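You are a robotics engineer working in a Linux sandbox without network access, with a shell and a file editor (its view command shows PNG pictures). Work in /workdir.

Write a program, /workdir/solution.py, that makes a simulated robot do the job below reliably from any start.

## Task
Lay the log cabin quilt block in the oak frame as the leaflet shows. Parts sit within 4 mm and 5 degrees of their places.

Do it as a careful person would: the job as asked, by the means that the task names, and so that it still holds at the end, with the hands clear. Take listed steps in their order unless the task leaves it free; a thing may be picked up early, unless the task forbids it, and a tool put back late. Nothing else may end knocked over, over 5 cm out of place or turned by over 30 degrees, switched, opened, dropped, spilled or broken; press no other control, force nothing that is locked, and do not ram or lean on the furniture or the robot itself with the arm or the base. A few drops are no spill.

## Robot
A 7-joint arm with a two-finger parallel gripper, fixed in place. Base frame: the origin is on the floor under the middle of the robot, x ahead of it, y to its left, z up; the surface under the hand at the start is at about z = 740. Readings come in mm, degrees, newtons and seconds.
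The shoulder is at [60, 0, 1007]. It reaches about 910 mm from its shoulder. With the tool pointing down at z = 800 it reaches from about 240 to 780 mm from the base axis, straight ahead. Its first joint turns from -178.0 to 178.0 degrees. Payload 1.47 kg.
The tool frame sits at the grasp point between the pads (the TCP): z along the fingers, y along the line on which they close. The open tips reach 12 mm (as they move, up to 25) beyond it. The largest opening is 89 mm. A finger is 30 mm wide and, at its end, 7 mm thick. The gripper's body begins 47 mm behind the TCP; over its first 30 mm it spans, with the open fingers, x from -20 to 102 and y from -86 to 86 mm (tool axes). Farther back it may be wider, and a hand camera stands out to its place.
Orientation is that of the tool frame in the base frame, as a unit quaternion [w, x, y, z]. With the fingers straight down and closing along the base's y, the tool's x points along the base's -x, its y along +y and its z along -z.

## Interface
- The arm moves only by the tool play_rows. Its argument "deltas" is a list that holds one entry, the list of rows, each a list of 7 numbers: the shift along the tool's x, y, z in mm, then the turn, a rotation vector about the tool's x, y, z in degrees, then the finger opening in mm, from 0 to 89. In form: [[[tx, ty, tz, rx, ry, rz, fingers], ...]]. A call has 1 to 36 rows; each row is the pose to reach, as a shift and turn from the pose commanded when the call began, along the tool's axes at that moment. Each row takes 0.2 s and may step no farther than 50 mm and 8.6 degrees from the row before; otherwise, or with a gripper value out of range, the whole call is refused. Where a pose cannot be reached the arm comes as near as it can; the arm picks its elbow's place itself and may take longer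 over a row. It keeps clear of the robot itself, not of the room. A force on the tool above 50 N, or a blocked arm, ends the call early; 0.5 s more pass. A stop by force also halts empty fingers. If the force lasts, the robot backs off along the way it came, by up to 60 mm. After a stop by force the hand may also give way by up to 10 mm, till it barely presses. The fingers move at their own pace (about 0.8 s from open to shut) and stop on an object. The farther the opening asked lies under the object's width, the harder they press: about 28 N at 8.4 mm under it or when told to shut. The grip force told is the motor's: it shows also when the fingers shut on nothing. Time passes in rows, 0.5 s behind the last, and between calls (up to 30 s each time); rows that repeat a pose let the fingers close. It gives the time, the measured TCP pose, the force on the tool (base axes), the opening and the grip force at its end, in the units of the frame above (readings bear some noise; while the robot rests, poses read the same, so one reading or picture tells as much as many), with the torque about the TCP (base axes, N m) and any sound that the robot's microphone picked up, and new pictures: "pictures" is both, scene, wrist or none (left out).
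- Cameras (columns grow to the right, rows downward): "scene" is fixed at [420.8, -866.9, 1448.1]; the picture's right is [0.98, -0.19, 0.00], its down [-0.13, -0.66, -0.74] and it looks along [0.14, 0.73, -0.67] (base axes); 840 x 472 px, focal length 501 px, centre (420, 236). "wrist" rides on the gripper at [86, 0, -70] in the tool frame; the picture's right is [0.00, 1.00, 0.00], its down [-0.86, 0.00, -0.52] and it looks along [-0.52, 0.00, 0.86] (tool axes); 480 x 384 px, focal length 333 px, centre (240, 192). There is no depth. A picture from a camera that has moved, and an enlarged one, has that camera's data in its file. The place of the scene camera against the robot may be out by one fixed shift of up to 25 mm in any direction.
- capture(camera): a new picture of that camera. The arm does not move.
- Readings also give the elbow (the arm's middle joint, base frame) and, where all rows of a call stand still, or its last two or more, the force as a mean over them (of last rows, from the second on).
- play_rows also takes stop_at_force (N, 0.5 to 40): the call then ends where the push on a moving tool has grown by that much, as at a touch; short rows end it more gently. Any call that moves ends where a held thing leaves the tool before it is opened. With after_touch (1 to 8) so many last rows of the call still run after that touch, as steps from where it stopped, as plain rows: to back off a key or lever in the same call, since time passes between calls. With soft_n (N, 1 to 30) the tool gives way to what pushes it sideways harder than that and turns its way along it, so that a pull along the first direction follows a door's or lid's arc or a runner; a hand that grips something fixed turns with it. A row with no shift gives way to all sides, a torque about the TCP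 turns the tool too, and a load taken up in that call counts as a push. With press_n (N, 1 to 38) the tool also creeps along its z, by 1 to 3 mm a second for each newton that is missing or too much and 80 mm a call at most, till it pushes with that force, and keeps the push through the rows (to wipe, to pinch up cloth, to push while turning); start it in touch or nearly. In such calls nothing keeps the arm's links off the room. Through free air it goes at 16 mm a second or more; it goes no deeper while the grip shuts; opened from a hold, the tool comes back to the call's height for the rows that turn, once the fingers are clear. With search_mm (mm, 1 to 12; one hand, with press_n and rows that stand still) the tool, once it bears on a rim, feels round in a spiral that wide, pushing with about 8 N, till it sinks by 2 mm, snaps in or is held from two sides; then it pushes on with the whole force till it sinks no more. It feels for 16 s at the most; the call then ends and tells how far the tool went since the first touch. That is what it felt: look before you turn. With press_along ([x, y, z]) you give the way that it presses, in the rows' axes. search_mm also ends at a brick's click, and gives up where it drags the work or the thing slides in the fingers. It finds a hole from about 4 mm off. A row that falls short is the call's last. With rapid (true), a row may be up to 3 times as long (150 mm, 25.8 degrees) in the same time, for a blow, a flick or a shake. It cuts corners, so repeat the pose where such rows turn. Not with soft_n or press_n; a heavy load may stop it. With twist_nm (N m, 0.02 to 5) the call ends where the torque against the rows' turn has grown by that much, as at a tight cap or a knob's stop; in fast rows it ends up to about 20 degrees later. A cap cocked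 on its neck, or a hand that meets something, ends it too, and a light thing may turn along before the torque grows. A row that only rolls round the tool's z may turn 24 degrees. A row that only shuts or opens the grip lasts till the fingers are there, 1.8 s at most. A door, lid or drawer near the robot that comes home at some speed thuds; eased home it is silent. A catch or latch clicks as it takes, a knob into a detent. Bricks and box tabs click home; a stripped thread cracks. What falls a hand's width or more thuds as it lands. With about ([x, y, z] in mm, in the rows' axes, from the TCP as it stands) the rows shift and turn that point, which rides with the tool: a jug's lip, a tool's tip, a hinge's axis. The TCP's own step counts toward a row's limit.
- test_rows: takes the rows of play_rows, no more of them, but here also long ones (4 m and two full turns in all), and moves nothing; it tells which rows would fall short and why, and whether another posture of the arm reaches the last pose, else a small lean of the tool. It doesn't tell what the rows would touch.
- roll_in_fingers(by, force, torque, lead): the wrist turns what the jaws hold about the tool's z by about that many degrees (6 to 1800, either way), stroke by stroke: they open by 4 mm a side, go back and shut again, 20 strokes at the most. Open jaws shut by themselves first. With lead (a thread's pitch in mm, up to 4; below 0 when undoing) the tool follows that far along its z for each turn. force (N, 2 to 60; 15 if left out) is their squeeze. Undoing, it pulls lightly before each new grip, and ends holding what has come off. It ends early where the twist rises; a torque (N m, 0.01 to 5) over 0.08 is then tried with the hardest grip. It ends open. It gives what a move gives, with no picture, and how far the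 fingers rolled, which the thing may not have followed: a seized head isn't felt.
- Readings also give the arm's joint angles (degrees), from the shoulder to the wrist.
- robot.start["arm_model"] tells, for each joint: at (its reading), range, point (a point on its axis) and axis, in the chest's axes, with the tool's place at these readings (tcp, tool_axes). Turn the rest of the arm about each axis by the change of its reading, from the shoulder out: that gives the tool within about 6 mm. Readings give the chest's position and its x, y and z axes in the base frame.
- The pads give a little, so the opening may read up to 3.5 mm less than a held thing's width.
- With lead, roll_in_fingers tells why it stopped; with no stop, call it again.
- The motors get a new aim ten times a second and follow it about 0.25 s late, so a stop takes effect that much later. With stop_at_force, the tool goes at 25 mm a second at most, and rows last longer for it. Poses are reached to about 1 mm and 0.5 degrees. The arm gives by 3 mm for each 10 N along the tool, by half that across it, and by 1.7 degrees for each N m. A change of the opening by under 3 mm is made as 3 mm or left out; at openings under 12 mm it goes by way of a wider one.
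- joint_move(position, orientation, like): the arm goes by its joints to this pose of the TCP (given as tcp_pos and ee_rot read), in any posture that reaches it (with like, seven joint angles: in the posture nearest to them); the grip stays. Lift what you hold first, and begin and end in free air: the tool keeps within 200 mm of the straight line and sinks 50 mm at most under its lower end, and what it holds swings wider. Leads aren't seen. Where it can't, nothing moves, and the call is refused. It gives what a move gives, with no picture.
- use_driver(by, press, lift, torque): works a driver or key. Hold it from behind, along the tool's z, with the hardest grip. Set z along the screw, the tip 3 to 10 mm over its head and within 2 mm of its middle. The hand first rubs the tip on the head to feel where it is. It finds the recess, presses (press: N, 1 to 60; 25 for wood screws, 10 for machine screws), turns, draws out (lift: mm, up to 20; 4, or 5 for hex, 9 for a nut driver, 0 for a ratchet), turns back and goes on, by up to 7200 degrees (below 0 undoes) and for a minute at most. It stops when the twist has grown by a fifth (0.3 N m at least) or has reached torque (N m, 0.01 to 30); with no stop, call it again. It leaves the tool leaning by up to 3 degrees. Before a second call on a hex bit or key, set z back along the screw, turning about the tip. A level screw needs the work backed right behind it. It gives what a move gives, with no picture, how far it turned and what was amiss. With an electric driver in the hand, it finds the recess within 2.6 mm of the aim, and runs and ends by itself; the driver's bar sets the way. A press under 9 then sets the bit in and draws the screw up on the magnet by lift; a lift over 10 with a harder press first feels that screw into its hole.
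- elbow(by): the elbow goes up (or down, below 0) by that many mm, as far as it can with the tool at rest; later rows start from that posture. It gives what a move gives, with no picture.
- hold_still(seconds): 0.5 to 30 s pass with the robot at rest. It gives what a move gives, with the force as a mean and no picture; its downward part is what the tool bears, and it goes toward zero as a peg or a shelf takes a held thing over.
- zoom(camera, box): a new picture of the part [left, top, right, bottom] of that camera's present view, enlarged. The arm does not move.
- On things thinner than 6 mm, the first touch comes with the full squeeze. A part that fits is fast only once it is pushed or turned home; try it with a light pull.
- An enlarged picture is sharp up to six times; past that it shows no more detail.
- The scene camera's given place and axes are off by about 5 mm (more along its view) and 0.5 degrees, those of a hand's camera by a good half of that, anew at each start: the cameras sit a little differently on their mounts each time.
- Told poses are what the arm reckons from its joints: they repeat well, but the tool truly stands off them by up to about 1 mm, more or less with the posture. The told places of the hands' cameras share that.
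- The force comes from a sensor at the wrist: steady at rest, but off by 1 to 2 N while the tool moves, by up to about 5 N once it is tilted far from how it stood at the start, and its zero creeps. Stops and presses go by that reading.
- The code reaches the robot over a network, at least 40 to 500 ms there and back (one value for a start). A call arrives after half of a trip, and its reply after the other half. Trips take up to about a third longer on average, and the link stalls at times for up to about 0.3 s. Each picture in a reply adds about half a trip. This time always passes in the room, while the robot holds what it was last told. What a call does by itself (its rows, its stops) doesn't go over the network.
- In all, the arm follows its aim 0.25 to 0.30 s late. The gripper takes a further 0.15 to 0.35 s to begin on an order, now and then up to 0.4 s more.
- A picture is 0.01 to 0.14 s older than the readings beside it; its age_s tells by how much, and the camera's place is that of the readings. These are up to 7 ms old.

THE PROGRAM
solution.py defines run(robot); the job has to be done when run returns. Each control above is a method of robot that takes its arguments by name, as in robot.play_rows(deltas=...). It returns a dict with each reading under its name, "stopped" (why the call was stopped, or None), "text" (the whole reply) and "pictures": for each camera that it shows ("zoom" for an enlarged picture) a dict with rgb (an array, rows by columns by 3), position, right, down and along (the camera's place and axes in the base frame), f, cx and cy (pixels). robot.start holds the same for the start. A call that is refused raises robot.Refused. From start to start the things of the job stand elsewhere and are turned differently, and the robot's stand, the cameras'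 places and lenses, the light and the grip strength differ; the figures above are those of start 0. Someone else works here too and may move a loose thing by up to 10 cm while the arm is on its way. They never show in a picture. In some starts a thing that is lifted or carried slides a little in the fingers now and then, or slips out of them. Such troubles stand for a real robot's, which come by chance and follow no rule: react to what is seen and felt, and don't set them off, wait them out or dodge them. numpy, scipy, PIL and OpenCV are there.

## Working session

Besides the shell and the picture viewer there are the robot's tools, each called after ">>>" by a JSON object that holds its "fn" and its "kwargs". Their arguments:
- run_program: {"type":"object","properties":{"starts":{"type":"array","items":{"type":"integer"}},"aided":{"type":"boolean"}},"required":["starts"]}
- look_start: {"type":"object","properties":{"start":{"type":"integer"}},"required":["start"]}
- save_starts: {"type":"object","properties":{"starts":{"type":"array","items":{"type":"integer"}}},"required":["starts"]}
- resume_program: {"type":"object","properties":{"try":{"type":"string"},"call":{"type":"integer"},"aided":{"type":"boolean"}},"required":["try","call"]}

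Start 0 reads:
time_s: 0.0
tcp_pos: [382.1, -352.5, 980.7]
ee_rot: [0.0, 0.0, 1.0, 0.0]
contact_force: [0.0, 0.0, 0.0]
torque: [0.0, 0.0, 0.0]
grip_width: 88.8
finger_force: 0.1
joint angles: [-47.4, 1.0, -0.2, 113.4, 0.0, 65.5, 132.4]
elbow: [99.0, -43.0, 1298.9]
chest position: [-0.0, -0.0, 1007.2]
chest axes: [[1.0, 0.0, 0.0], [0.0, 1.0, 0.0], [0.0, 0.0, 1.0]]
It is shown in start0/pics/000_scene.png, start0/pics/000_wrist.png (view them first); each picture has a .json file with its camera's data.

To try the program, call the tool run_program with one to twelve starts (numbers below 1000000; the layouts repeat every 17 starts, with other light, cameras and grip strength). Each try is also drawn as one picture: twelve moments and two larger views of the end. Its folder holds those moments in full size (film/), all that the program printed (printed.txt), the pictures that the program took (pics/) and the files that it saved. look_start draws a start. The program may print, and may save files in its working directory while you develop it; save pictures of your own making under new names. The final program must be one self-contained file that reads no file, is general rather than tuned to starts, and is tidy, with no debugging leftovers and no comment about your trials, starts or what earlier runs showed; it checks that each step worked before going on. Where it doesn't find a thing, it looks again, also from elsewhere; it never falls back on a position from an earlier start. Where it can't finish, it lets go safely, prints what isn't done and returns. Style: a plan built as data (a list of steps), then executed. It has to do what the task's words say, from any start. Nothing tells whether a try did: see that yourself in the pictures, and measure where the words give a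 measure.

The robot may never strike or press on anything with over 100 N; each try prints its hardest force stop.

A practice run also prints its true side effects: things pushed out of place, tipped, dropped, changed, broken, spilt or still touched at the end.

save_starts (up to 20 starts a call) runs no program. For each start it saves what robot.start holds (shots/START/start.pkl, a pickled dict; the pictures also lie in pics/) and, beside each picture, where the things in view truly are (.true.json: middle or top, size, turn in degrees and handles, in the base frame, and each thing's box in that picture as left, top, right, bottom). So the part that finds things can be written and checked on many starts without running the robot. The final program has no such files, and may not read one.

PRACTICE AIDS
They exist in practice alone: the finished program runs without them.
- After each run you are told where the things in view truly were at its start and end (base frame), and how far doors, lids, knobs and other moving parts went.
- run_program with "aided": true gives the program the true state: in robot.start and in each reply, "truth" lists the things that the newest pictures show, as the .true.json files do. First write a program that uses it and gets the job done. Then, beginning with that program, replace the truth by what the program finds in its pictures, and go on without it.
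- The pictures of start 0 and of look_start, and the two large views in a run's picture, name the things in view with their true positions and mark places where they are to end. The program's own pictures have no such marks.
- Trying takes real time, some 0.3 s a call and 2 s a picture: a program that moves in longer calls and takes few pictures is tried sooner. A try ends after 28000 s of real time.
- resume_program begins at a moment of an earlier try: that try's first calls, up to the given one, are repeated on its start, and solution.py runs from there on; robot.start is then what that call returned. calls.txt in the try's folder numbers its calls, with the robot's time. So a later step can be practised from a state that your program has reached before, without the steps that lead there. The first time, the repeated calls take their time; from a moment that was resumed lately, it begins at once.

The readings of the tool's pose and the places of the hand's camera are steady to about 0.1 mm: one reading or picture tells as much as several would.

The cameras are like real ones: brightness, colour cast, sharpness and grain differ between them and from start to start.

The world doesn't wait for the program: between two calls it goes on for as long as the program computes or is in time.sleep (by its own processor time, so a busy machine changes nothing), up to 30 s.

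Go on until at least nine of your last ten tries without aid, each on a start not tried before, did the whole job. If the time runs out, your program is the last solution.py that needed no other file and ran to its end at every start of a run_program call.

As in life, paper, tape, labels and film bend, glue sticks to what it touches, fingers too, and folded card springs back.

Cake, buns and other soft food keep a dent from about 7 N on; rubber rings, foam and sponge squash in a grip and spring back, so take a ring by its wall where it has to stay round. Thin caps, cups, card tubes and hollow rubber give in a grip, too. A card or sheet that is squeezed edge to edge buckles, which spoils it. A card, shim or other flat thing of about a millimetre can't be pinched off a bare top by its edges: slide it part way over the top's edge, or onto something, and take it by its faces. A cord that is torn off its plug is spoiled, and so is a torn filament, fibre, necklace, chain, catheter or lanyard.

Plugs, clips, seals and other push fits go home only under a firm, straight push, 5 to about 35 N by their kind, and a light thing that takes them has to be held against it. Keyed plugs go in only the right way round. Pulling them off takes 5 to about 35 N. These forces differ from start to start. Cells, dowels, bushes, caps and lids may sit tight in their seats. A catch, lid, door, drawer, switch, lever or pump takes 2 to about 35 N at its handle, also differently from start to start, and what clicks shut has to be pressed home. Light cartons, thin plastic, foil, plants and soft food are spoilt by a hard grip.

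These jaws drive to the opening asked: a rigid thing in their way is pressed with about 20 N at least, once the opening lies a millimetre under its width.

```bash
cd /workdir; ls -laR . | head -50; cat start0/pics/*.json; nproc; python3 -c "import cv2, numpy, scipy; print(cv2.__version__, numpy.__version__, scipy.__version__)"
```

```text
.:
total 16
drwxr-xr-x  4 agent agent 4096 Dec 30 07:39 .
drwxr-xr-x 22 root  root  4096 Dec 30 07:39 ..
drwxr-xr-x  2 agent agent 4096 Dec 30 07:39 pics
drwxr-xr-x  3 agent agent 4096 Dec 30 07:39 start0

./pics:
total 8
drwxr-xr-x 2 agent agent 4096 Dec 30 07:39 .
drwxr-xr-x 4 agent agent 4096 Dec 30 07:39 ..

./start0:
total 12
drwxr-xr-x 3 agent agent 4096 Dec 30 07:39 .
drwxr-xr-x 4 agent agent 4096 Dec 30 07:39 ..
drwxr-xr-x 2 agent agent 4096 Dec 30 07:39 pics

./start0/pics:
total 844
drwxr-xr-x 2 agent agent   4096 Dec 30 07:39 .
drwxr-xr-x 3 agent agent   4096 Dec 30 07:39 ..
-rw-r--r-- 1 agent agent    195 Jan  1  1970 000_scene.json
-rw-r--r-- 1 agent agent 633635 Jan  1  1970 000_scene.png
-rw-r--r-- 1 agent agent    194 Jan  1  1970 000_wrist.json
-rw-r--r-- 1 agent agent 211845 Jan  1  1970 000_wrist.png
{"position": [420.8, -866.9, 1448.1], "right": [0.9818, -0.1901, 0.0], "down": [-0.1274, -0.6582, -0.742], "along": [0.141, 0.7284, -0.6704], "f": 500.8, "cx": 420.0, "cy": 236.0, "age_s": 0.041}{"position": [296.1, -351.8, 1050.2], "right": [0.0013, 1.0, -0.0001], "down": [0.8559, -0.001, 0.5172], "along": [0.5172, -0.0007, -0.8559], "f": 333.2, "cx": 240.0, "cy": 192.0, "age_s": 0.02}2
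4.12.0 2.3.5 1.16.1
```

View /workdir/start0/pics/000_scene.png

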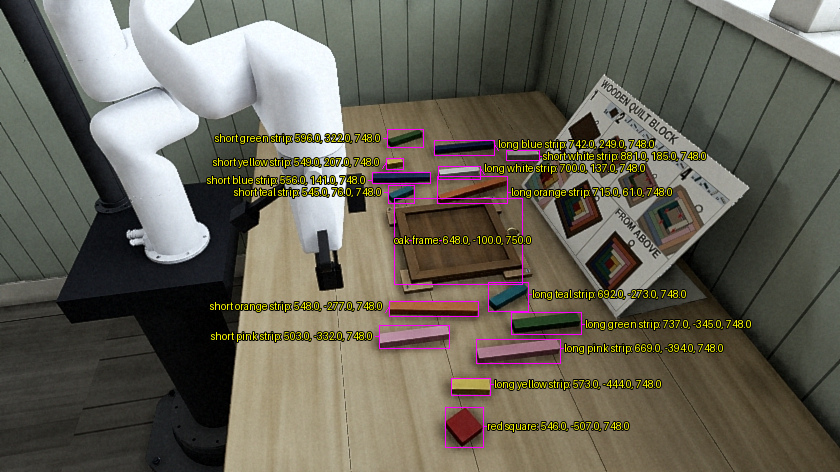

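View /workdir/start0/pics/000_wrist.png

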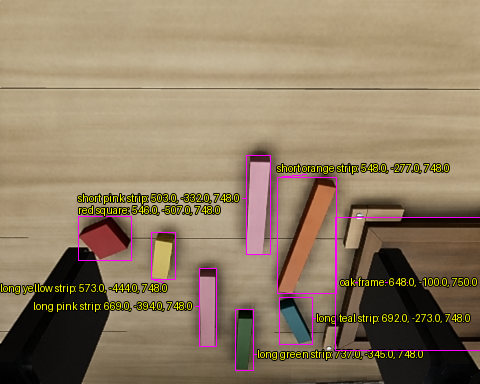

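>>> {"fn": "save_starts", "kwargs": {"starts": [0,1,2,3,4,5,6,7,8,9,10,11,12,13,14,15,16]}}

```text
shots/0: start.pkl, pics/000_scene.true.json, pics/000_wrist.true.json
shots/1: start.pkl, pics/000_scene.true.json, pics/000_wrist.true.json
shots/2: start.pkl, pics/000_scene.true.json, pics/000_wrist.true.json
shots/3: start.pkl, pics/000_scene.true.json, pics/000_wrist.true.json
shots/4: start.pkl, pics/000_scene.true.json, pics/000_wrist.true.json
shots/5: start.pkl, pics/000_scene.true.json, pics/000_wrist.true.json
shots/6: start.pkl, pics/000_scene.true.json, pics/000_wrist.true.json
shots/7: start.pkl, pics/000_scene.true.json, pics/000_wrist.true.json
shots/8: start.pkl, pics/000_scene.true.json, pics/000_wrist.true.json
shots/9: start.pkl, pics/000_scene.true.json, pics/000_wrist.true.json
shots/10: start.pkl, pics/000_scene.true.json, pics/000_wrist.true.json
shots/11: start.pkl, pics/000_scene.true.json, pics/000_wrist.true.json
shots/12: start.pkl, pics/000_scene.true.json, pics/000_wrist.true.json
shots/13: start.pkl, pics/000_scene.true.json, pics/000_wrist.true.json
shots/14: start.pkl, pics/000_scene.true.json, pics/000_wrist.true.json
shots/15: start.pkl, pics/000_scene.true.json, pics/000_wrist.true.json
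shots/16: start.pkl, pics/000_scene.true.json, pics/000_wrist.true.json
```

```bash
cd /workdir; cat > solution.py <<'EOF'
import pickle
def run(robot):
    print({k:v for k,v in robot.start.items() if k not in ('pictures',)})
    r = robot.zoom(camera='scene', box=[510,60,770,330])
    print(r['text'])
    r = robot.zoom(camera='scene', box=[560,70,700,200])
    r = robot.zoom(camera='scene', box=[620,120,760,260])
    r = robot.zoom(camera='scene', box=[560,190,700,330])
    r = robot.zoom(camera='scene', box=[520,130,660,260])
    r = robot.zoom(camera='scene', box=[380,180,540,300])
    p=r['pictures']['zoom']
    print({k:(v if k!='rgb' else v.shape) for k,v in p.items()})
EOF
```

```text
(no output)
```

>>> {"fn": "run_program", "kwargs": {"starts": [0], "aided": true}}

```text
start 0: the program ran to its end; ended at 2 s after 6 calls; force stops 0; side effects: none; picture: runs/002_start0/film.png
truly, at the start (base frame, mm): red square middle [546.0, -507.0, 748.0], turned 26.0 degrees; short yellow strip middle [549.0, 207.0, 748.0], turned 6.0 degrees; long yellow strip middle [573.0, -444.0, 748.0], turned -12.0 degrees; short teal strip middle [545.0, 76.0, 748.0], turned 25.0 degrees; long teal strip middle [692.0, -273.0, 748.0], turned 24.0 degrees; short white strip middle [881.0, 185.0, 748.0], turned -8.0 degrees; long white strip middle [700.0, 137.0, 748.0], turned 0.0 degrees; short green strip middle [596.0, 322.0, 748.0], turned 22.0 degrees; long green strip middle [737.0, -345.0, 748.0], turned -3.0 degrees; short pink strip middle [503.0, -332.0, 748.0], turned -1.0 degrees; long pink strip middle [669.0, -394.0, 748.0], turned -2.0 degrees; short blue strip middle [556.0, 141.0, 748.0], turned -8.0 degrees; long blue strip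 middle [742.0, 249.0, 748.0], turned 0.0 degrees; short orange strip middle [548.0, -277.0, 748.0], turned -12.0 degrees; long orange strip middle [715.0, 61.0, 748.0], turned 15.0 degrees; oak frame middle [648.0, -100.0, 750.0], turned -90.0 degrees
truly, at the end (base frame, mm): red square middle [546.0, -507.0, 748.0], turned 26.0 degrees; short yellow strip middle [549.0, 207.0, 748.0], turned 6.0 degrees; long yellow strip middle [573.0, -444.0, 748.0], turned -12.0 degrees; short teal strip middle [545.0, 76.0, 748.0], turned 25.0 degrees; long teal strip middle [692.0, -273.0, 748.0], turned 24.0 degrees; short white strip middle [881.0, 185.0, 748.0], turned -8.0 degrees; long white strip middle [700.0, 137.0, 748.0], turned 0.0 degrees; short green strip middle [596.0, 322.0, 748.0], turned 22.0 degrees; long green strip middle [737.0, -345.0, 748.0], turned -3.0 degrees; short pink strip middle [503.0, -332.0, 748.0], turned -1.0 degrees; long pink strip middle [669.0, -394.0, 748.0], turned -2.0 degrees; short blue strip middle [556.0, 141.0, 748.0], turned -8.0 degrees; long blue strip middle [742.0, 249.0, 748.0], turned 0.0 degrees; short orange strip middle [548.0, -277.0, 748.0], turned -12.0 degrees; long orange strip middle [715.0, 61.0, 748.0], turned 15.0 degrees; oak frame middle [648.0, -100.0, 750.0], turned -90.0 degrees
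 756.0]}, {'name': 'long white strip', 'centre': [700.0, 137.0, 748.0], 'size': [100.0, 20.0, 16.0], 'yaw': 0.0, 'tilt': 0, 'foot_top_z': [740.0, 756.0]}, {'name': 'short green strip', 'centre': [596.0, 322.0, 748.0], 'size': [100.0, 20.0, 16.0], 'yaw': 22.0, 'tilt': 0, 'foot_top_z': [740.0, 756.0]}, {'name': 'long green strip', 'centre': [737.0, -345.0, 748.0], 'size': [120.0, 20.0, 16.0], 'yaw': -3.0, 'tilt': 0, 'foot_top_z': [740.0, 756.0]}, {'name': 'short pink strip', 'centre': [503.0, -332.0, 748.0], 'size': [120.0, 20.0, 16.0], 'yaw': -1.0, 'tilt': 0, 'foot_top_z': [740.0, 756.0]}, {'name': 'long pink strip', 'centre': [669.0, -394.0, 748.0], 'size': [140.0, 20.0, 16.0], 'yaw': -2.0, 'tilt': 0, 'foot_top_z': [740.0, 756.0]}, {'name': 'short blue strip', 'centre': [556.0, 141.0, 748.0], 'size': [140.0, 20.0, 16.0], 'yaw': -8.0, 'tilt': 0, 'foot_top_z': [740.0, 756.0]}, {'name': 'long blue strip', 'centre': [742.0, 249.0, 748.0], 'size': [160.0, 20.0, 16.0], 'yaw': 0.0, 'tilt': 0, 'foot_top_z': [740.0, 756.0]}, {'name': 'short orange strip', 'centre': [548.0, -277.0, 748.0], 'size': [160.0, 20.0, 16.0], 'yaw': -12.0, 'tilt': 0, 'foot_top_z': [740.0, 756.0]}, {'name': 'long orange strip', 'centre': [715.0, 61.0, 748.0], 'size': [180.0, 20.0, 16.0], 'yaw': 15.0, 'tilt': 0, 'foot_top_z': [740.0, 756.0]}, {'name': 'oak frame', 'centre': [648.0, -100.0, 750.0], 'size': [221.0, 256.0, 20.0], 'yaw': -90.0, 'tilt': 0, 'foot_top_z': [740.0, 760.0]}], 'arm_model': {'at': [-47.36, 1.04, -0.22, 113.45, 0.0, 65.54, 132.41], 'range': [[-175.0, 175.0], [-116.0, 118.0], [-175.0, 175.0], [-3.0, 181.0], [-175.0, 175.0], [-95.0, 178.0], [-175.0, 175.0]], 'point': [[60.0, 0.0, 0.0], [60.0, 0.0, 0.0], [63.6, -3.9, 293.0], [99.0, -42.6, 292.0], [330.9, -296.5, 220.6], [330.9, -296.5, 220.6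], [382.2, -352.5, 123.5]], 'axis': [[0.0, 0.0, 1.0], [0.7356, 0.6774, 0.0], [0.0123, -0.0133, 0.9998], [0.7382, 0.6746, -0.0001], [0.6139, -0.6718, -0.4145], [0.7382, 0.6746, -0.0001], [-0.0004, 0.0003, -1.0]], 'slides': [False, False, False, False, False, False, False], 'tcp': [382.1, -352.5, -26.3], 'tool_axes': [[-1.0, -0.0001, 0.0004], [-0.0001, 1.0, 0.0003], [-0.0004, 0.0003, -1.0]]}}
1.75 times; it has an f, cx and cy of its own
{'position': array([ 420.8, -866.9, 1448.1]), 'right': array([ 0.9818, -0.1901,  0.    ]), 'down': array([-0.1274, -0.6582, -0.742 ]), 'along': array([ 0.141 ,  0.7284, -0.6704]), 'f': 1969.8, 'cx': 262.7, 'cy': 220.3, 'age_s': 0.033, 'rgb': (472, 840, 3)}
```

```bash
cd /workdir; ls -R runs/002_start0; cat runs/002_start0/printed.txt | head -c 5000; echo; cat shots/0/pics/000_scene.true.json
```

```text
runs/002_start0:
calls.txt
film
film.png
pics
printed.txt
solution.py

runs/002_start0/film:
00_0s.png
01_0s.png
02_0s.png
03_0s.png
04_0s.png
05_0s.png
06_2s.png
07_2s.png
08_2s.png
09_2s.png
10_2s.png
11_2s.png

runs/002_start0/pics:
000_scene.json
000_scene.png
000_wrist.json
000_wrist.png
001_zoom.json
001_zoom.png
002_zoom.json
002_zoom.png
003_zoom.json
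003_zoom.png
004_zoom.json
004_zoom.png
005_zoom.json
005_zoom.png
006_zoom.json
006_zoom.png
{'stopped': None, 'text': 'time_s: 0.0\ntcp_pos: [382.1, -352.5, 980.7]\nee_rot: [0.0, 0.0, 1.0, 0.0]\ncontact_force: [0.0, 0.0, 0.0]\ntorque: [0.0, 0.0, 0.0]\ngrip_width: 88.8\nfinger_force: 0.1\njoint angles: [-47.4, 1.0, -0.2, 113.4, 0.0, 65.5, 132.4]\nelbow: [99.0, -43.0, 1298.9]\nchest position: [-0.0, -0.0, 1007.2]\nchest axes: [[1.0, 0.0, 0.0], [0.0, 1.0, 0.0], [0.0, 0.0, 1.0]]', 'time_s': 0.0, 'tcp_pos': [382.1, -352.5, 980.7], 'ee_rot': [0.0, 0.0, 1.0, 0.0], 'contact_force': [0.0, 0.0, 0.0], 'torque': [0.0, 0.0, 0.0], 'grip_width': 88.8, 'finger_force': 0.1, 'joint angles': [-47.4, 1.0, -0.2, 113.4, 0.0, 65.5, 132.4], 'elbow': [99.0, -43.0, 1298.9], 'chest position': [-0.0, -0.0, 1007.2], 'chest axes': [[1.0, 0.0, 0.0], [0.0, 1.0, 0.0], [0.0, 0.0, 1.0]], 'truth': [{'name': 'red square', 'centre': [546.0, -507.0, 748.0], 'size': [40.0, 40.0, 16.0], 'yaw': 26.0, 'tilt': 0, 'foot_top_z': [740.0, 756.0]}, {'name': 'short yellow strip', 'centre': [549.0, 207.0, 748.0], 'size': [40.0, 20.0, 16.0], 'yaw': 6.0, 'tilt': 0, 'foot_top_z': [740.0, 756.0]}, {'name': 'long yellow strip', 'centre': [573.0, -444.0, 748.0], 'size': [60.0, 20.0, 16.0], 'yaw': -12.0, 'tilt': 0, 'foot_top_z': [740.0, 756.0]}, {'name': 'short teal strip', 'centre': [545.0, 76.0, 748.0], 'size': [60.0, 20.0, 16.0], 'yaw': 25.0, 'tilt': 0, 'foot_top_z': [740.0, 756.0]}, {'name': 'long teal strip', 'centre': [692.0, -273.0, 748.0], 'size': [80.0, 20.0, 16.0], 'yaw': 24.0, 'tilt': 0, 'foot_top_z': [740.0, 756.0]}, {'name': 'short white strip', 'centre': [881.0, 185.0, 748.0], 'size': [80.0, 20.0, 16.0], 'yaw': -8.0, 'tilt': 0, 'foot_top_z': [740.0, 756.0]}, {'name': 'long white strip', 'centre': [700.0, 137.0,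 748.0], 'size': [100.0, 20.0, 16.0], 'yaw': 0.0, 'tilt': 0, 'foot_top_z': [740.0, 756.0]}, {'name': 'short green strip', 'centre': [596.0, 322.0, 748.0], 'size': [100.0, 20.0, 16.0], 'yaw': 22.0, 'tilt': 0, 'foot_top_z': [740.0, 756.0]}, {'name': 'long green strip', 'centre': [737.0, -345.0, 748.0], 'size': [120.0, 20.0, 16.0], 'yaw': -3.0, 'tilt': 0, 'foot_top_z': [740.0, 756.0]}, {'name': 'short pink strip', 'centre': [503.0, -332.0, 748.0], 'size': [120.0, 20.0, 16.0], 'yaw': -1.0, 'tilt': 0, 'foot_top_z': [740.0, 756.0]}, {'name': 'long pink strip', 'centre': [669.0, -394.0, 748.0], 'size': [140.0, 20.0, 16.0], 'yaw': -2.0, 'tilt': 0, 'foot_top_z': [740.0, 756.0]}, {'name': 'short blue strip', 'centre': [556.0, 141.0, 748.0], 'size': [140.0, 20.0, 16.0], 'yaw': -8.0, 'tilt': 0, 'foot_top_z': [740.0, 756.0]}, {'name': 'long blue strip', 'centre': [742.0, 249.0, 748.0], 'size': [160.0, 20.0, 16.0], 'yaw': 0.0, 'tilt': 0, 'foot_top_z': [740.0, 756.0]}, {'name': 'short orange strip', 'centre': [548.0, -277.0, 748.0], 'size': [160.0, 20.0, 16.0], 'yaw': -12.0, 'tilt': 0, 'foot_top_z': [740.0, 756.0]}, {'name': 'long orange strip', 'centre': [715.0, 61.0, 748.0], 'size': [180.0, 20.0, 16.0], 'yaw': 15.0, 'tilt': 0, 'foot_top_z': [740.0, 756.0]}, {'name': 'oak frame', 'centre': [648.0, -100.0, 750.0], 'size': [221.0, 256.0, 20.0], 'yaw': -90.0, 'tilt': 0, 'foot_top_z': [740.0, 760.0]}], 'arm_model': {'at': [-47.36, 1.04, -0.22, 113.45, 0.0, 65.54, 132.41], 'range': [[-175.0, 175.0], [-116.0, 118.0], [-175.0, 175.0], [-3.0, 181.0], [-175.0, 175.0], [-95.0, 178.0], [-175.0, 175.0]], 'point': [[60.0, 0.0, 0.0], [60.0, 0.0, 0.0], [63.6, -3.9, 293.0], [99.0, -42.6, 292.0], [330.9, -296.5, 220.6], [330.9, -296.5, 220.6], [382.2, -352.5, 123.5]], 'axis': [[0.0, 0.0, 1.0], [0.7356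, 0.6774, 0.0], [0.0123, -0.0133, 0.9998], [0.7382, 0.6746, -0.0001], [0.6139, -0.6718, -0.4145], [0.7382, 0.6746, -0.0001], [-0.0004, 0.0003, -1.0]], 'slides': [False, False, False, False, False, False, False], 'tcp': [382.1, -352.5, -26.3], 'tool_axes': [[-1.0, -0.0001, 0.0004], [-0.0001, 1.0, 0.0003], [-0.0004, 0.0003, -1.0]]}}
1.75 times; it has an f, cx and cy of its own
{'position': array([ 420.8, -866.9, 1448.1]), 'right': array([ 0.9818, -0.1901,  0.    ]), 'down': array([-0.1274, -0.6582, -0.742 ]), 'along': array([ 0.141 ,  0.7284, -0.6704]), 'f': 1969.8, 'cx': 262.7, 'cy': 220.3, 'age_s': 0.033, 'rgb': (472, 840, 3)}

{"time_s": 0.0, "things": [{"name": "red square", "centre": [546.0, -507.0, 748.0], "size": [40.0, 40.0, 16.0], "yaw": 26.0, "tilt": 0, "foot_top_z": [740.0, 756.0], "box": [445, 407, 483, 447]}, {"name": "short yellow strip", "centre": [549.0, 207.0, 748.0], "size": [40.0, 20.0, 16.0], "yaw": 6.0, "tilt": 0, "foot_top_z": [740.0, 756.0], "box": [386, 158, 403, 169]}, {"name": "long yellow strip", "centre": [573.0, -444.0, 748.0], "size": [60.0, 20.0, 16.0], "yaw": -12.0, "tilt": 0, "foot_top_z": [740.0, 756.0], "box": [451, 378, 490, 395]}, {"name": "short teal strip", "centre": [545.0, 76.0, 748.0], "size": [60.0, 20.0, 16.0], "yaw": 25.0, "tilt": 0, "foot_top_z": [740.0, 756.0], "box": [388, 185, 414, 203]}, {"name": "long teal strip", "centre": [692.0, -273.0, 748.0], "size": [80.0, 20.0, 16.0], "yaw": 24.0, "tilt": 0, "foot_top_z": [740.0, 756.0], "box": [488, 282, 528, 311]}, {"name": "short white strip", "centre": [881.0, 185.0, 748.0], "size": [80.0, 20.0, 16.0], "yaw": -8.0, "tilt": 0, "foot_top_z": [740.0, 756.0], "box": [506, 150, 539, 160]}, {"name": "long white strip", "centre": [700.0, 137.0, 748.0], "size": [100.0, 20.0, 16.0], "yaw":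 0.0, "tilt": 0, "foot_top_z": [740.0, 756.0], "box": [438, 166, 480, 179]}, {"name": "short green strip", "centre": [596.0, 322.0, 748.0], "size": [100.0, 20.0, 16.0], "yaw": 22.0, "tilt": 0, "foot_top_z": [740.0, 756.0], "box": [387, 129, 423, 147]}, {"name": "long green strip", "centre": [737.0, -345.0, 748.0], "size": [120.0, 20.0, 16.0], "yaw": -3.0, "tilt": 0, "foot_top_z": [740.0, 756.0], "box": [511, 312, 581, 334]}, {"name": "short pink strip", "centre": [503.0, -332.0, 748.0], "size": [120.0, 20.0, 16.0], "yaw": -1.0, "tilt": 0, "foot_top_z": [740.0, 756.0], "box": [379, 325, 449, 348]}, {"name": "long pink strip", "centre": [669.0, -394.0, 748.0], "size": [140.0, 20.0, 16.0], "yaw": -2.0, "tilt": 0, "foot_top_z": [740.0, 756.0], "box": [476, 339, 560, 363]}, {"name": "short blue strip", "centre": [556.0, 141.0, 748.0], "size": [140.0, 20.0, 16.0], "yaw": -8.0, "tilt": 0, "foot_top_z": [740.0, 756.0], "box": [372, 172, 430, 183]}, {"name": "long blue strip", "centre": [742.0, 249.0, 748.0], "size": [160.0, 20.0, 16.0], "yaw": 0.0, "tilt": 0, "foot_top_z": [740.0, 756.0], "box": [434, 140, 494, 155]}, {"name": "short orange strip", "centre": [548.0, -277.0, 748.0], "size": [160.0, 20.0, 16.0], "yaw": -12.0, "tilt": 0, "foot_top_z": [740.0, 756.0], "box": [389, 301, 478, 316]}, {"name": "long orange strip", "centre": [715.0, 61.0, 748.0], "size": [180.0, 20.0, 16.0], "yaw": 15.0, "tilt": 0, "foot_top_z": [740.0, 756.0], "box": [437, 176, 507, 203]}, {"name": "oak frame", "centre": [648.0, -100.0, 750.0], "size": [221.0, 256.0, 20.0], "yaw": -90.0, "tilt": 0, "foot_top_z": [740.0, 760.0], "box": [394, 198, 522, 284]}]}
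```

View /workdir/runs/002_start0/film.png

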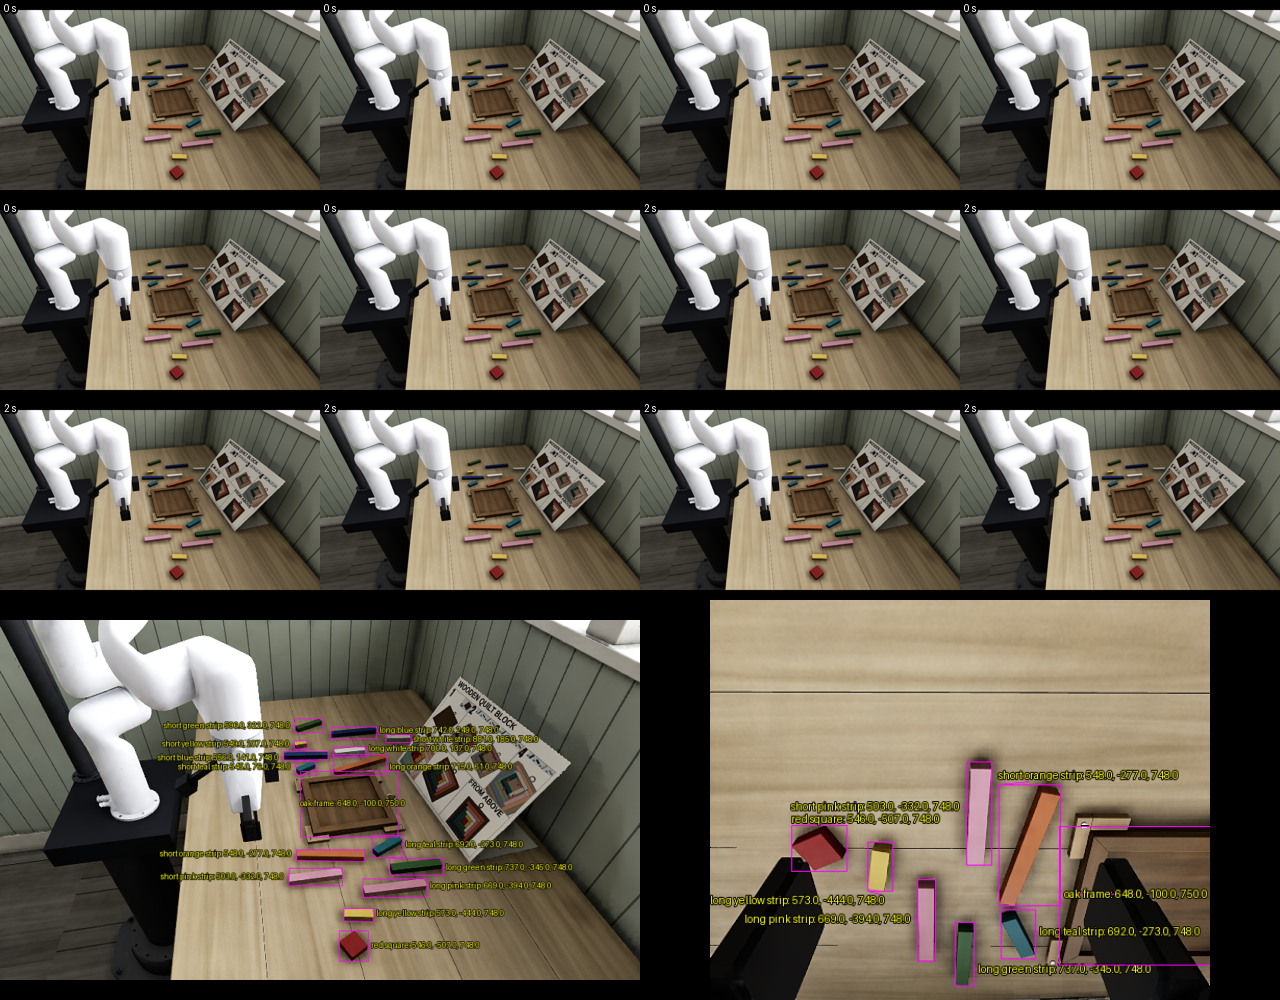

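View /workdir/runs/002_start0/pics/001_zoom.png

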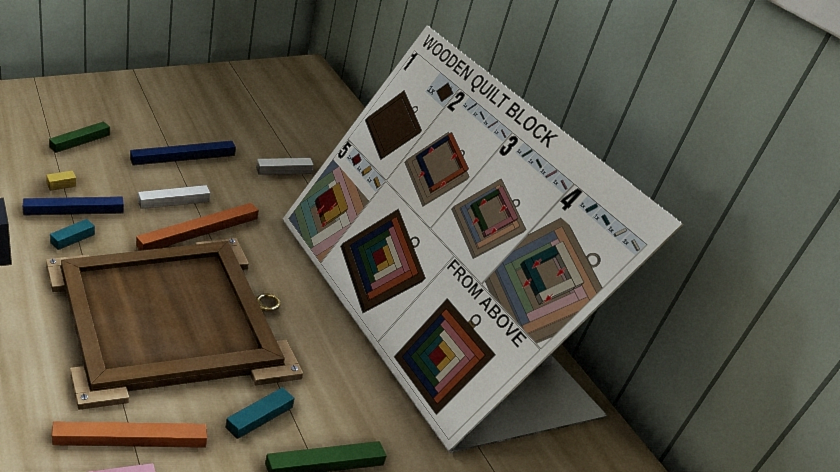

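View /workdir/runs/002_start0/pics/003_zoom.png

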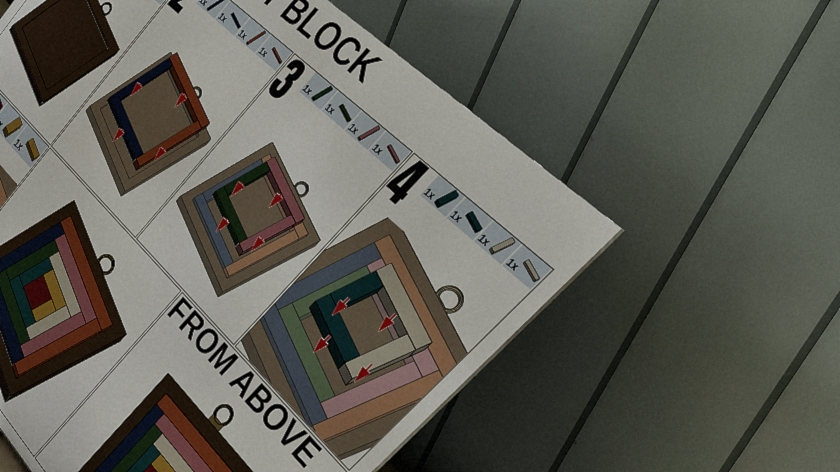

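View /workdir/runs/002_start0/pics/006_zoom.png

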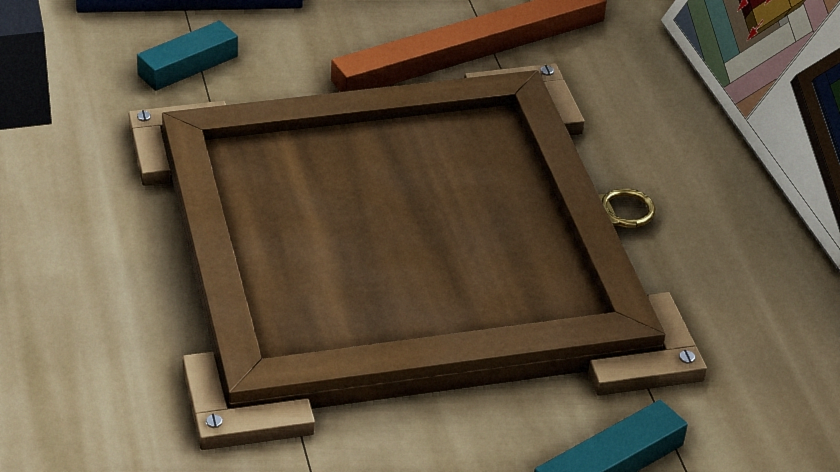

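```bash
cd /workdir; cat > /tmp/m.py <<'EOF'
import pickle, numpy as np, json
from PIL import Image
ims=[]
for s in range(17):
    d=pickle.load(open(f'shots/{s}/start.pkl','rb'))
    p=d['pictures']['scene']
    ims.append(p['rgb'])
    t=json.load(open(f'shots/{s}/pics/000_scene.true.json'))['things']
    print(s,d['tcp_pos'],d['ee_rot'],d['chest position'],d['joint angles'],p['position'],p['along'],p['f'],d['pictures']['wrist']['f'], p['rgb'].shape)
    for x in t: print('    ',x['name'],x['centre'],x['size'],x['yaw'],x['tilt'])
for k in range(0,17,6):
    sub=ims[k:k+6]
    while len(sub)<6: sub.append(np.zeros_like(ims[0]))
    Image.fromarray(np.vstack([np.hstack(sub[i:i+2]) for i in (0,2,4)])).save(f'/tmp/m{k}.png')
EOF
python3 /tmp/m.py | grep -v '^    ' ; python3 /tmp/m.py | grep -E 'frame|red'
```

```text
0 [382.1, -352.5, 980.7] [0.0, 0.0, 1.0, 0.0] [-0.0, -0.0, 1007.2] [-47.4, 1.0, -0.2, 113.4, 0.0, 65.5, 132.4] [ 420.8 -866.9 1448.1] [ 0.141   0.7284 -0.6704] 500.8 333.2 (472, 840, 3)
1 [397.9, -235.9, 1042.2] [0.0, 0.0, 1.0, 0.0] [-0.1, 0.1, 1007.0] [-40.8, -13.0, 5.3, 118.2, 1.2, 74.8, 144.0] [  59.1  496.5 1454.8] [ 0.5146 -0.569  -0.6414] 598.9 333.2 (472, 840, 3)
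2 [318.2, -332.6, 1086.7] [0.0, 0.0, 1.0, 0.0] [-0.0, 0.0, 1007.0] [-52.3, -11.1, 0.1, 109.2, 0.0, 81.9, 127.9] [ 249.5  445.9 1609. ] [ 0.2799 -0.5331 -0.7984] 454.6 333.2 (472, 840, 3)
3 [233.6, -276.1, 1007.1] [0.0, 0.0, 1.0, 0.0] [-0.1, 0.0, 1007.2] [-56.7, -29.7, -1.0, 137.9, -0.5, 71.8, 122.6] [ 195.4 -616.4 1573.1] [ 0.4017  0.4736 -0.7838] 458.6 333.2 (472, 840, 3)
4 [428.4, 271.1, 1050.5] [0.0, 0.0, 1.0, 0.0] [0.1, 0.0, 1007.0] [36.5, -4.3, -0.2, 108.0, 0.0, 76.3, -143.7] [ 148.7 -936.8 1819. ] [ 0.2863  0.6336 -0.7188] 648.4 333.2 (472, 840, 3)
5 [396.4, -38.0, 1073.1] [0.0, 0.0, 1.0, 0.0] [-0.1, -0.1, 1007.0] [70.5, -52.8, -47.4, 122.3, -36.2, 97.6, -148.3] [ 325.2 -742.6 1552.5] [ 0.2003  0.6177 -0.7605] 466.5 333.2 (472, 840, 3)
6 [388.9, -45.3, 1084.1] [0.0, 0.0, 1.0, 0.0] [-0.0, -0.2, 1006.9] [-81.1, -50.5, 45.0, 121.7, 33.4, 97.5, 136.2] [ 262.6 -714.4 1580.5] [ 0.2893  0.5642 -0.7733] 475.1 333.2 (472, 840, 3)
7 [283.9, -376.1, 1059.7] [0.0, 0.0, 1.0, 0.0] [0.0, 0.0, 1006.8] [-58.8, -8.1, -0.4, 110.5, -0.1, 77.6, 120.8] [ 226.2  474.6 1616.4] [ 0.3603 -0.5138 -0.7786] 496.5 333.2 (472, 840, 3)
8 [376.5, -254.2, 1086.3] [0.0, 0.0, 1.0, 0.0] [0.2, 0.0, 1007.0] [-36.9, -14.0, -1.6, 112.0, -0.4, 82.0, 141.6] [ 336.7  458.  1662.4] [ 0.2048 -0.5355 -0.8194] 470.8 333.2 (472, 840, 3)
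9 [413.3, 208.3, 1070.3] [0.0, 0.0, 1.0, 0.0] [-0.1, 0.1, 1006.9] [62.1, -15.4, -27.3, 114.0, -7.1, 79.8, -143.2] [  13.6 -652.2 1447.4] [ 0.5292  0.5624 -0.6353] 557.8 333.2 (472, 840, 3)
10 [314.6, -381.3, 1085.4] [0.001, 0.0, 1.0, 0.0] [0.1, -0.1, 1007.0] [-55.8, -3.9, -0.4, 101.8, 0.0, 82.1, 123.7] [ 263.5  495.9 1582.6] [ 0.2821 -0.5692 -0.7723] 488.8 333.2 (472, 840, 3)
11 [405.1, -212.9, 1037.9] [0.0, 0.001, 1.0, 0.0] [-0.2, 0.1, 1006.9] [-38.2, -14.3, 5.8, 120.1, 1.5, 74.1, 147.1] [ 122.3  499.6 1472.8] [ 0.4718 -0.5642 -0.6775] 527.7 333.2 (472, 840, 3)
12 [469.0, -255.0, 1014.3] [0.0, 0.0, 1.0, 0.0] [0.0, -0.0, 1007.0] [-30.9, 0.9, -1.1, 108.1, 0.0, 71.1, 148.0] [ 243.2  418.5 1666.7] [ 0.3266 -0.4584 -0.8265] 566.9 333.2 (472, 840, 3)
13 [372.7, 141.5, 1087.8] [0.0, 0.0, 1.0, 0.0] [-0.1, -0.1, 1007.0] [69.9, -33.0, -33.0, 121.4, -17.2, 87.3, -137.8] [ 136.1 -598.9 1579.7] [ 0.3859  0.4908 -0.7811] 467.5 333.2 (472, 840, 3)
14 [441.3, -300.8, 1027.7] [0.0, 0.0, 1.0, 0.0] [-0.0, -0.1, 1007.2] [-35.3, 1.3, -3.1, 105.4, 0.1, 73.3, 141.6] [ 215.7  504.2 1608.6] [ 0.3211 -0.5243 -0.7886] 573.3 333.2 (472, 840, 3)
15 [459.0, 58.9, 998.2] [0.0, 0.001, 1.0, 0.0] [0.2, -0.1, 1007.0] [90.9, -44.0, -63.9, 123.4, -39.1, 81.9, -138.2] [ 301.1 -723.5 1623. ] [ 0.3198  0.5416 -0.7774] 510.3 333.2 (472, 840, 3)
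16 [365.8, 140.1, 1085.8] [0.0, 0.0, 1.0, 0.0] [0.0, -0.1, 1007.2] [64.4, -32.7, -28.8, 122.9, -15.1, 86.6, -139.6] [ 210.7 -747.7 1558.6] [ 0.326   0.6014 -0.7294] 500.4 333.2 (472, 840, 3)
     red square [546.0, -507.0, 748.0] [40.0, 40.0, 16.0] 26.0 0
     oak frame [648.0, -100.0, 750.0] [221.0, 256.0, 20.0] -90.0 0
     red square [612.0, -355.0, 748.0] [40.0, 40.0, 16.0] -26.0 0
     oak frame [648.0, -100.0, 750.0] [221.0, 256.0, 20.0] -90.0 0
     red square [537.0, -501.0, 748.0] [40.0, 40.0, 16.0] 6.0 0
     red square [449.0, -435.0, 748.0] [40.0, 40.0, 16.0] -28.0 0
     red square [455.0, -366.0, 748.0] [40.0, 40.0, 16.0] -14.0 0
     red square [463.0, -484.0, 748.0] [40.0, 40.0, 16.0] -19.0 0
     oak frame [648.0, -100.0, 750.0] [221.0, 256.0, 20.0] -90.0 0
     red square [478.0, -482.0, 748.0] [40.0, 40.0, 16.0] 6.0 0
     oak frame [648.0, -100.0, 750.0] [221.0, 256.0, 20.0] -90.0 0
     red square [579.0, -484.0, 748.0] [40.0, 40.0, 16.0] -34.0 0
     red square [523.0, -492.0, 748.0] [40.0, 40.0, 16.0] -13.0 0
     red square [481.0, -471.0, 748.0] [40.0, 40.0, 16.0] 9.0 0
     red square [469.0, -477.0, 748.0] [40.0, 40.0, 16.0] -40.0 0
     red square [664.0, -377.0, 748.0] [40.0, 40.0, 16.0] -16.0 0
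     oak frame [648.0, -100.0, 750.0] [221.0, 256.0, 20.0] -90.0 0
     red square [478.0, -491.0, 748.0] [40.0, 40.0, 16.0] -23.0 0
     oak frame [648.0, -100.0, 750.0] [221.0, 256.0, 20.0] -90.0 0
     red square [456.0, -447.0, 748.0] [40.0, 40.0, 16.0] -14.0 0
     red square [535.0, -524.0, 748.0] [40.0, 40.0, 16.0] 3.0 0
     oak frame [648.0, -100.0, 750.0] [221.0, 256.0, 20.0] -90.0 0
     red square [508.0, -480.0, 748.0] [40.0, 40.0, 16.0] -11.0 0
     oak frame [648.0, -100.0, 750.0] [221.0, 256.0, 20.0] -90.0 0
     red square [486.0, -491.0, 748.0] [40.0, 40.0, 16.0] -20.0 0
```

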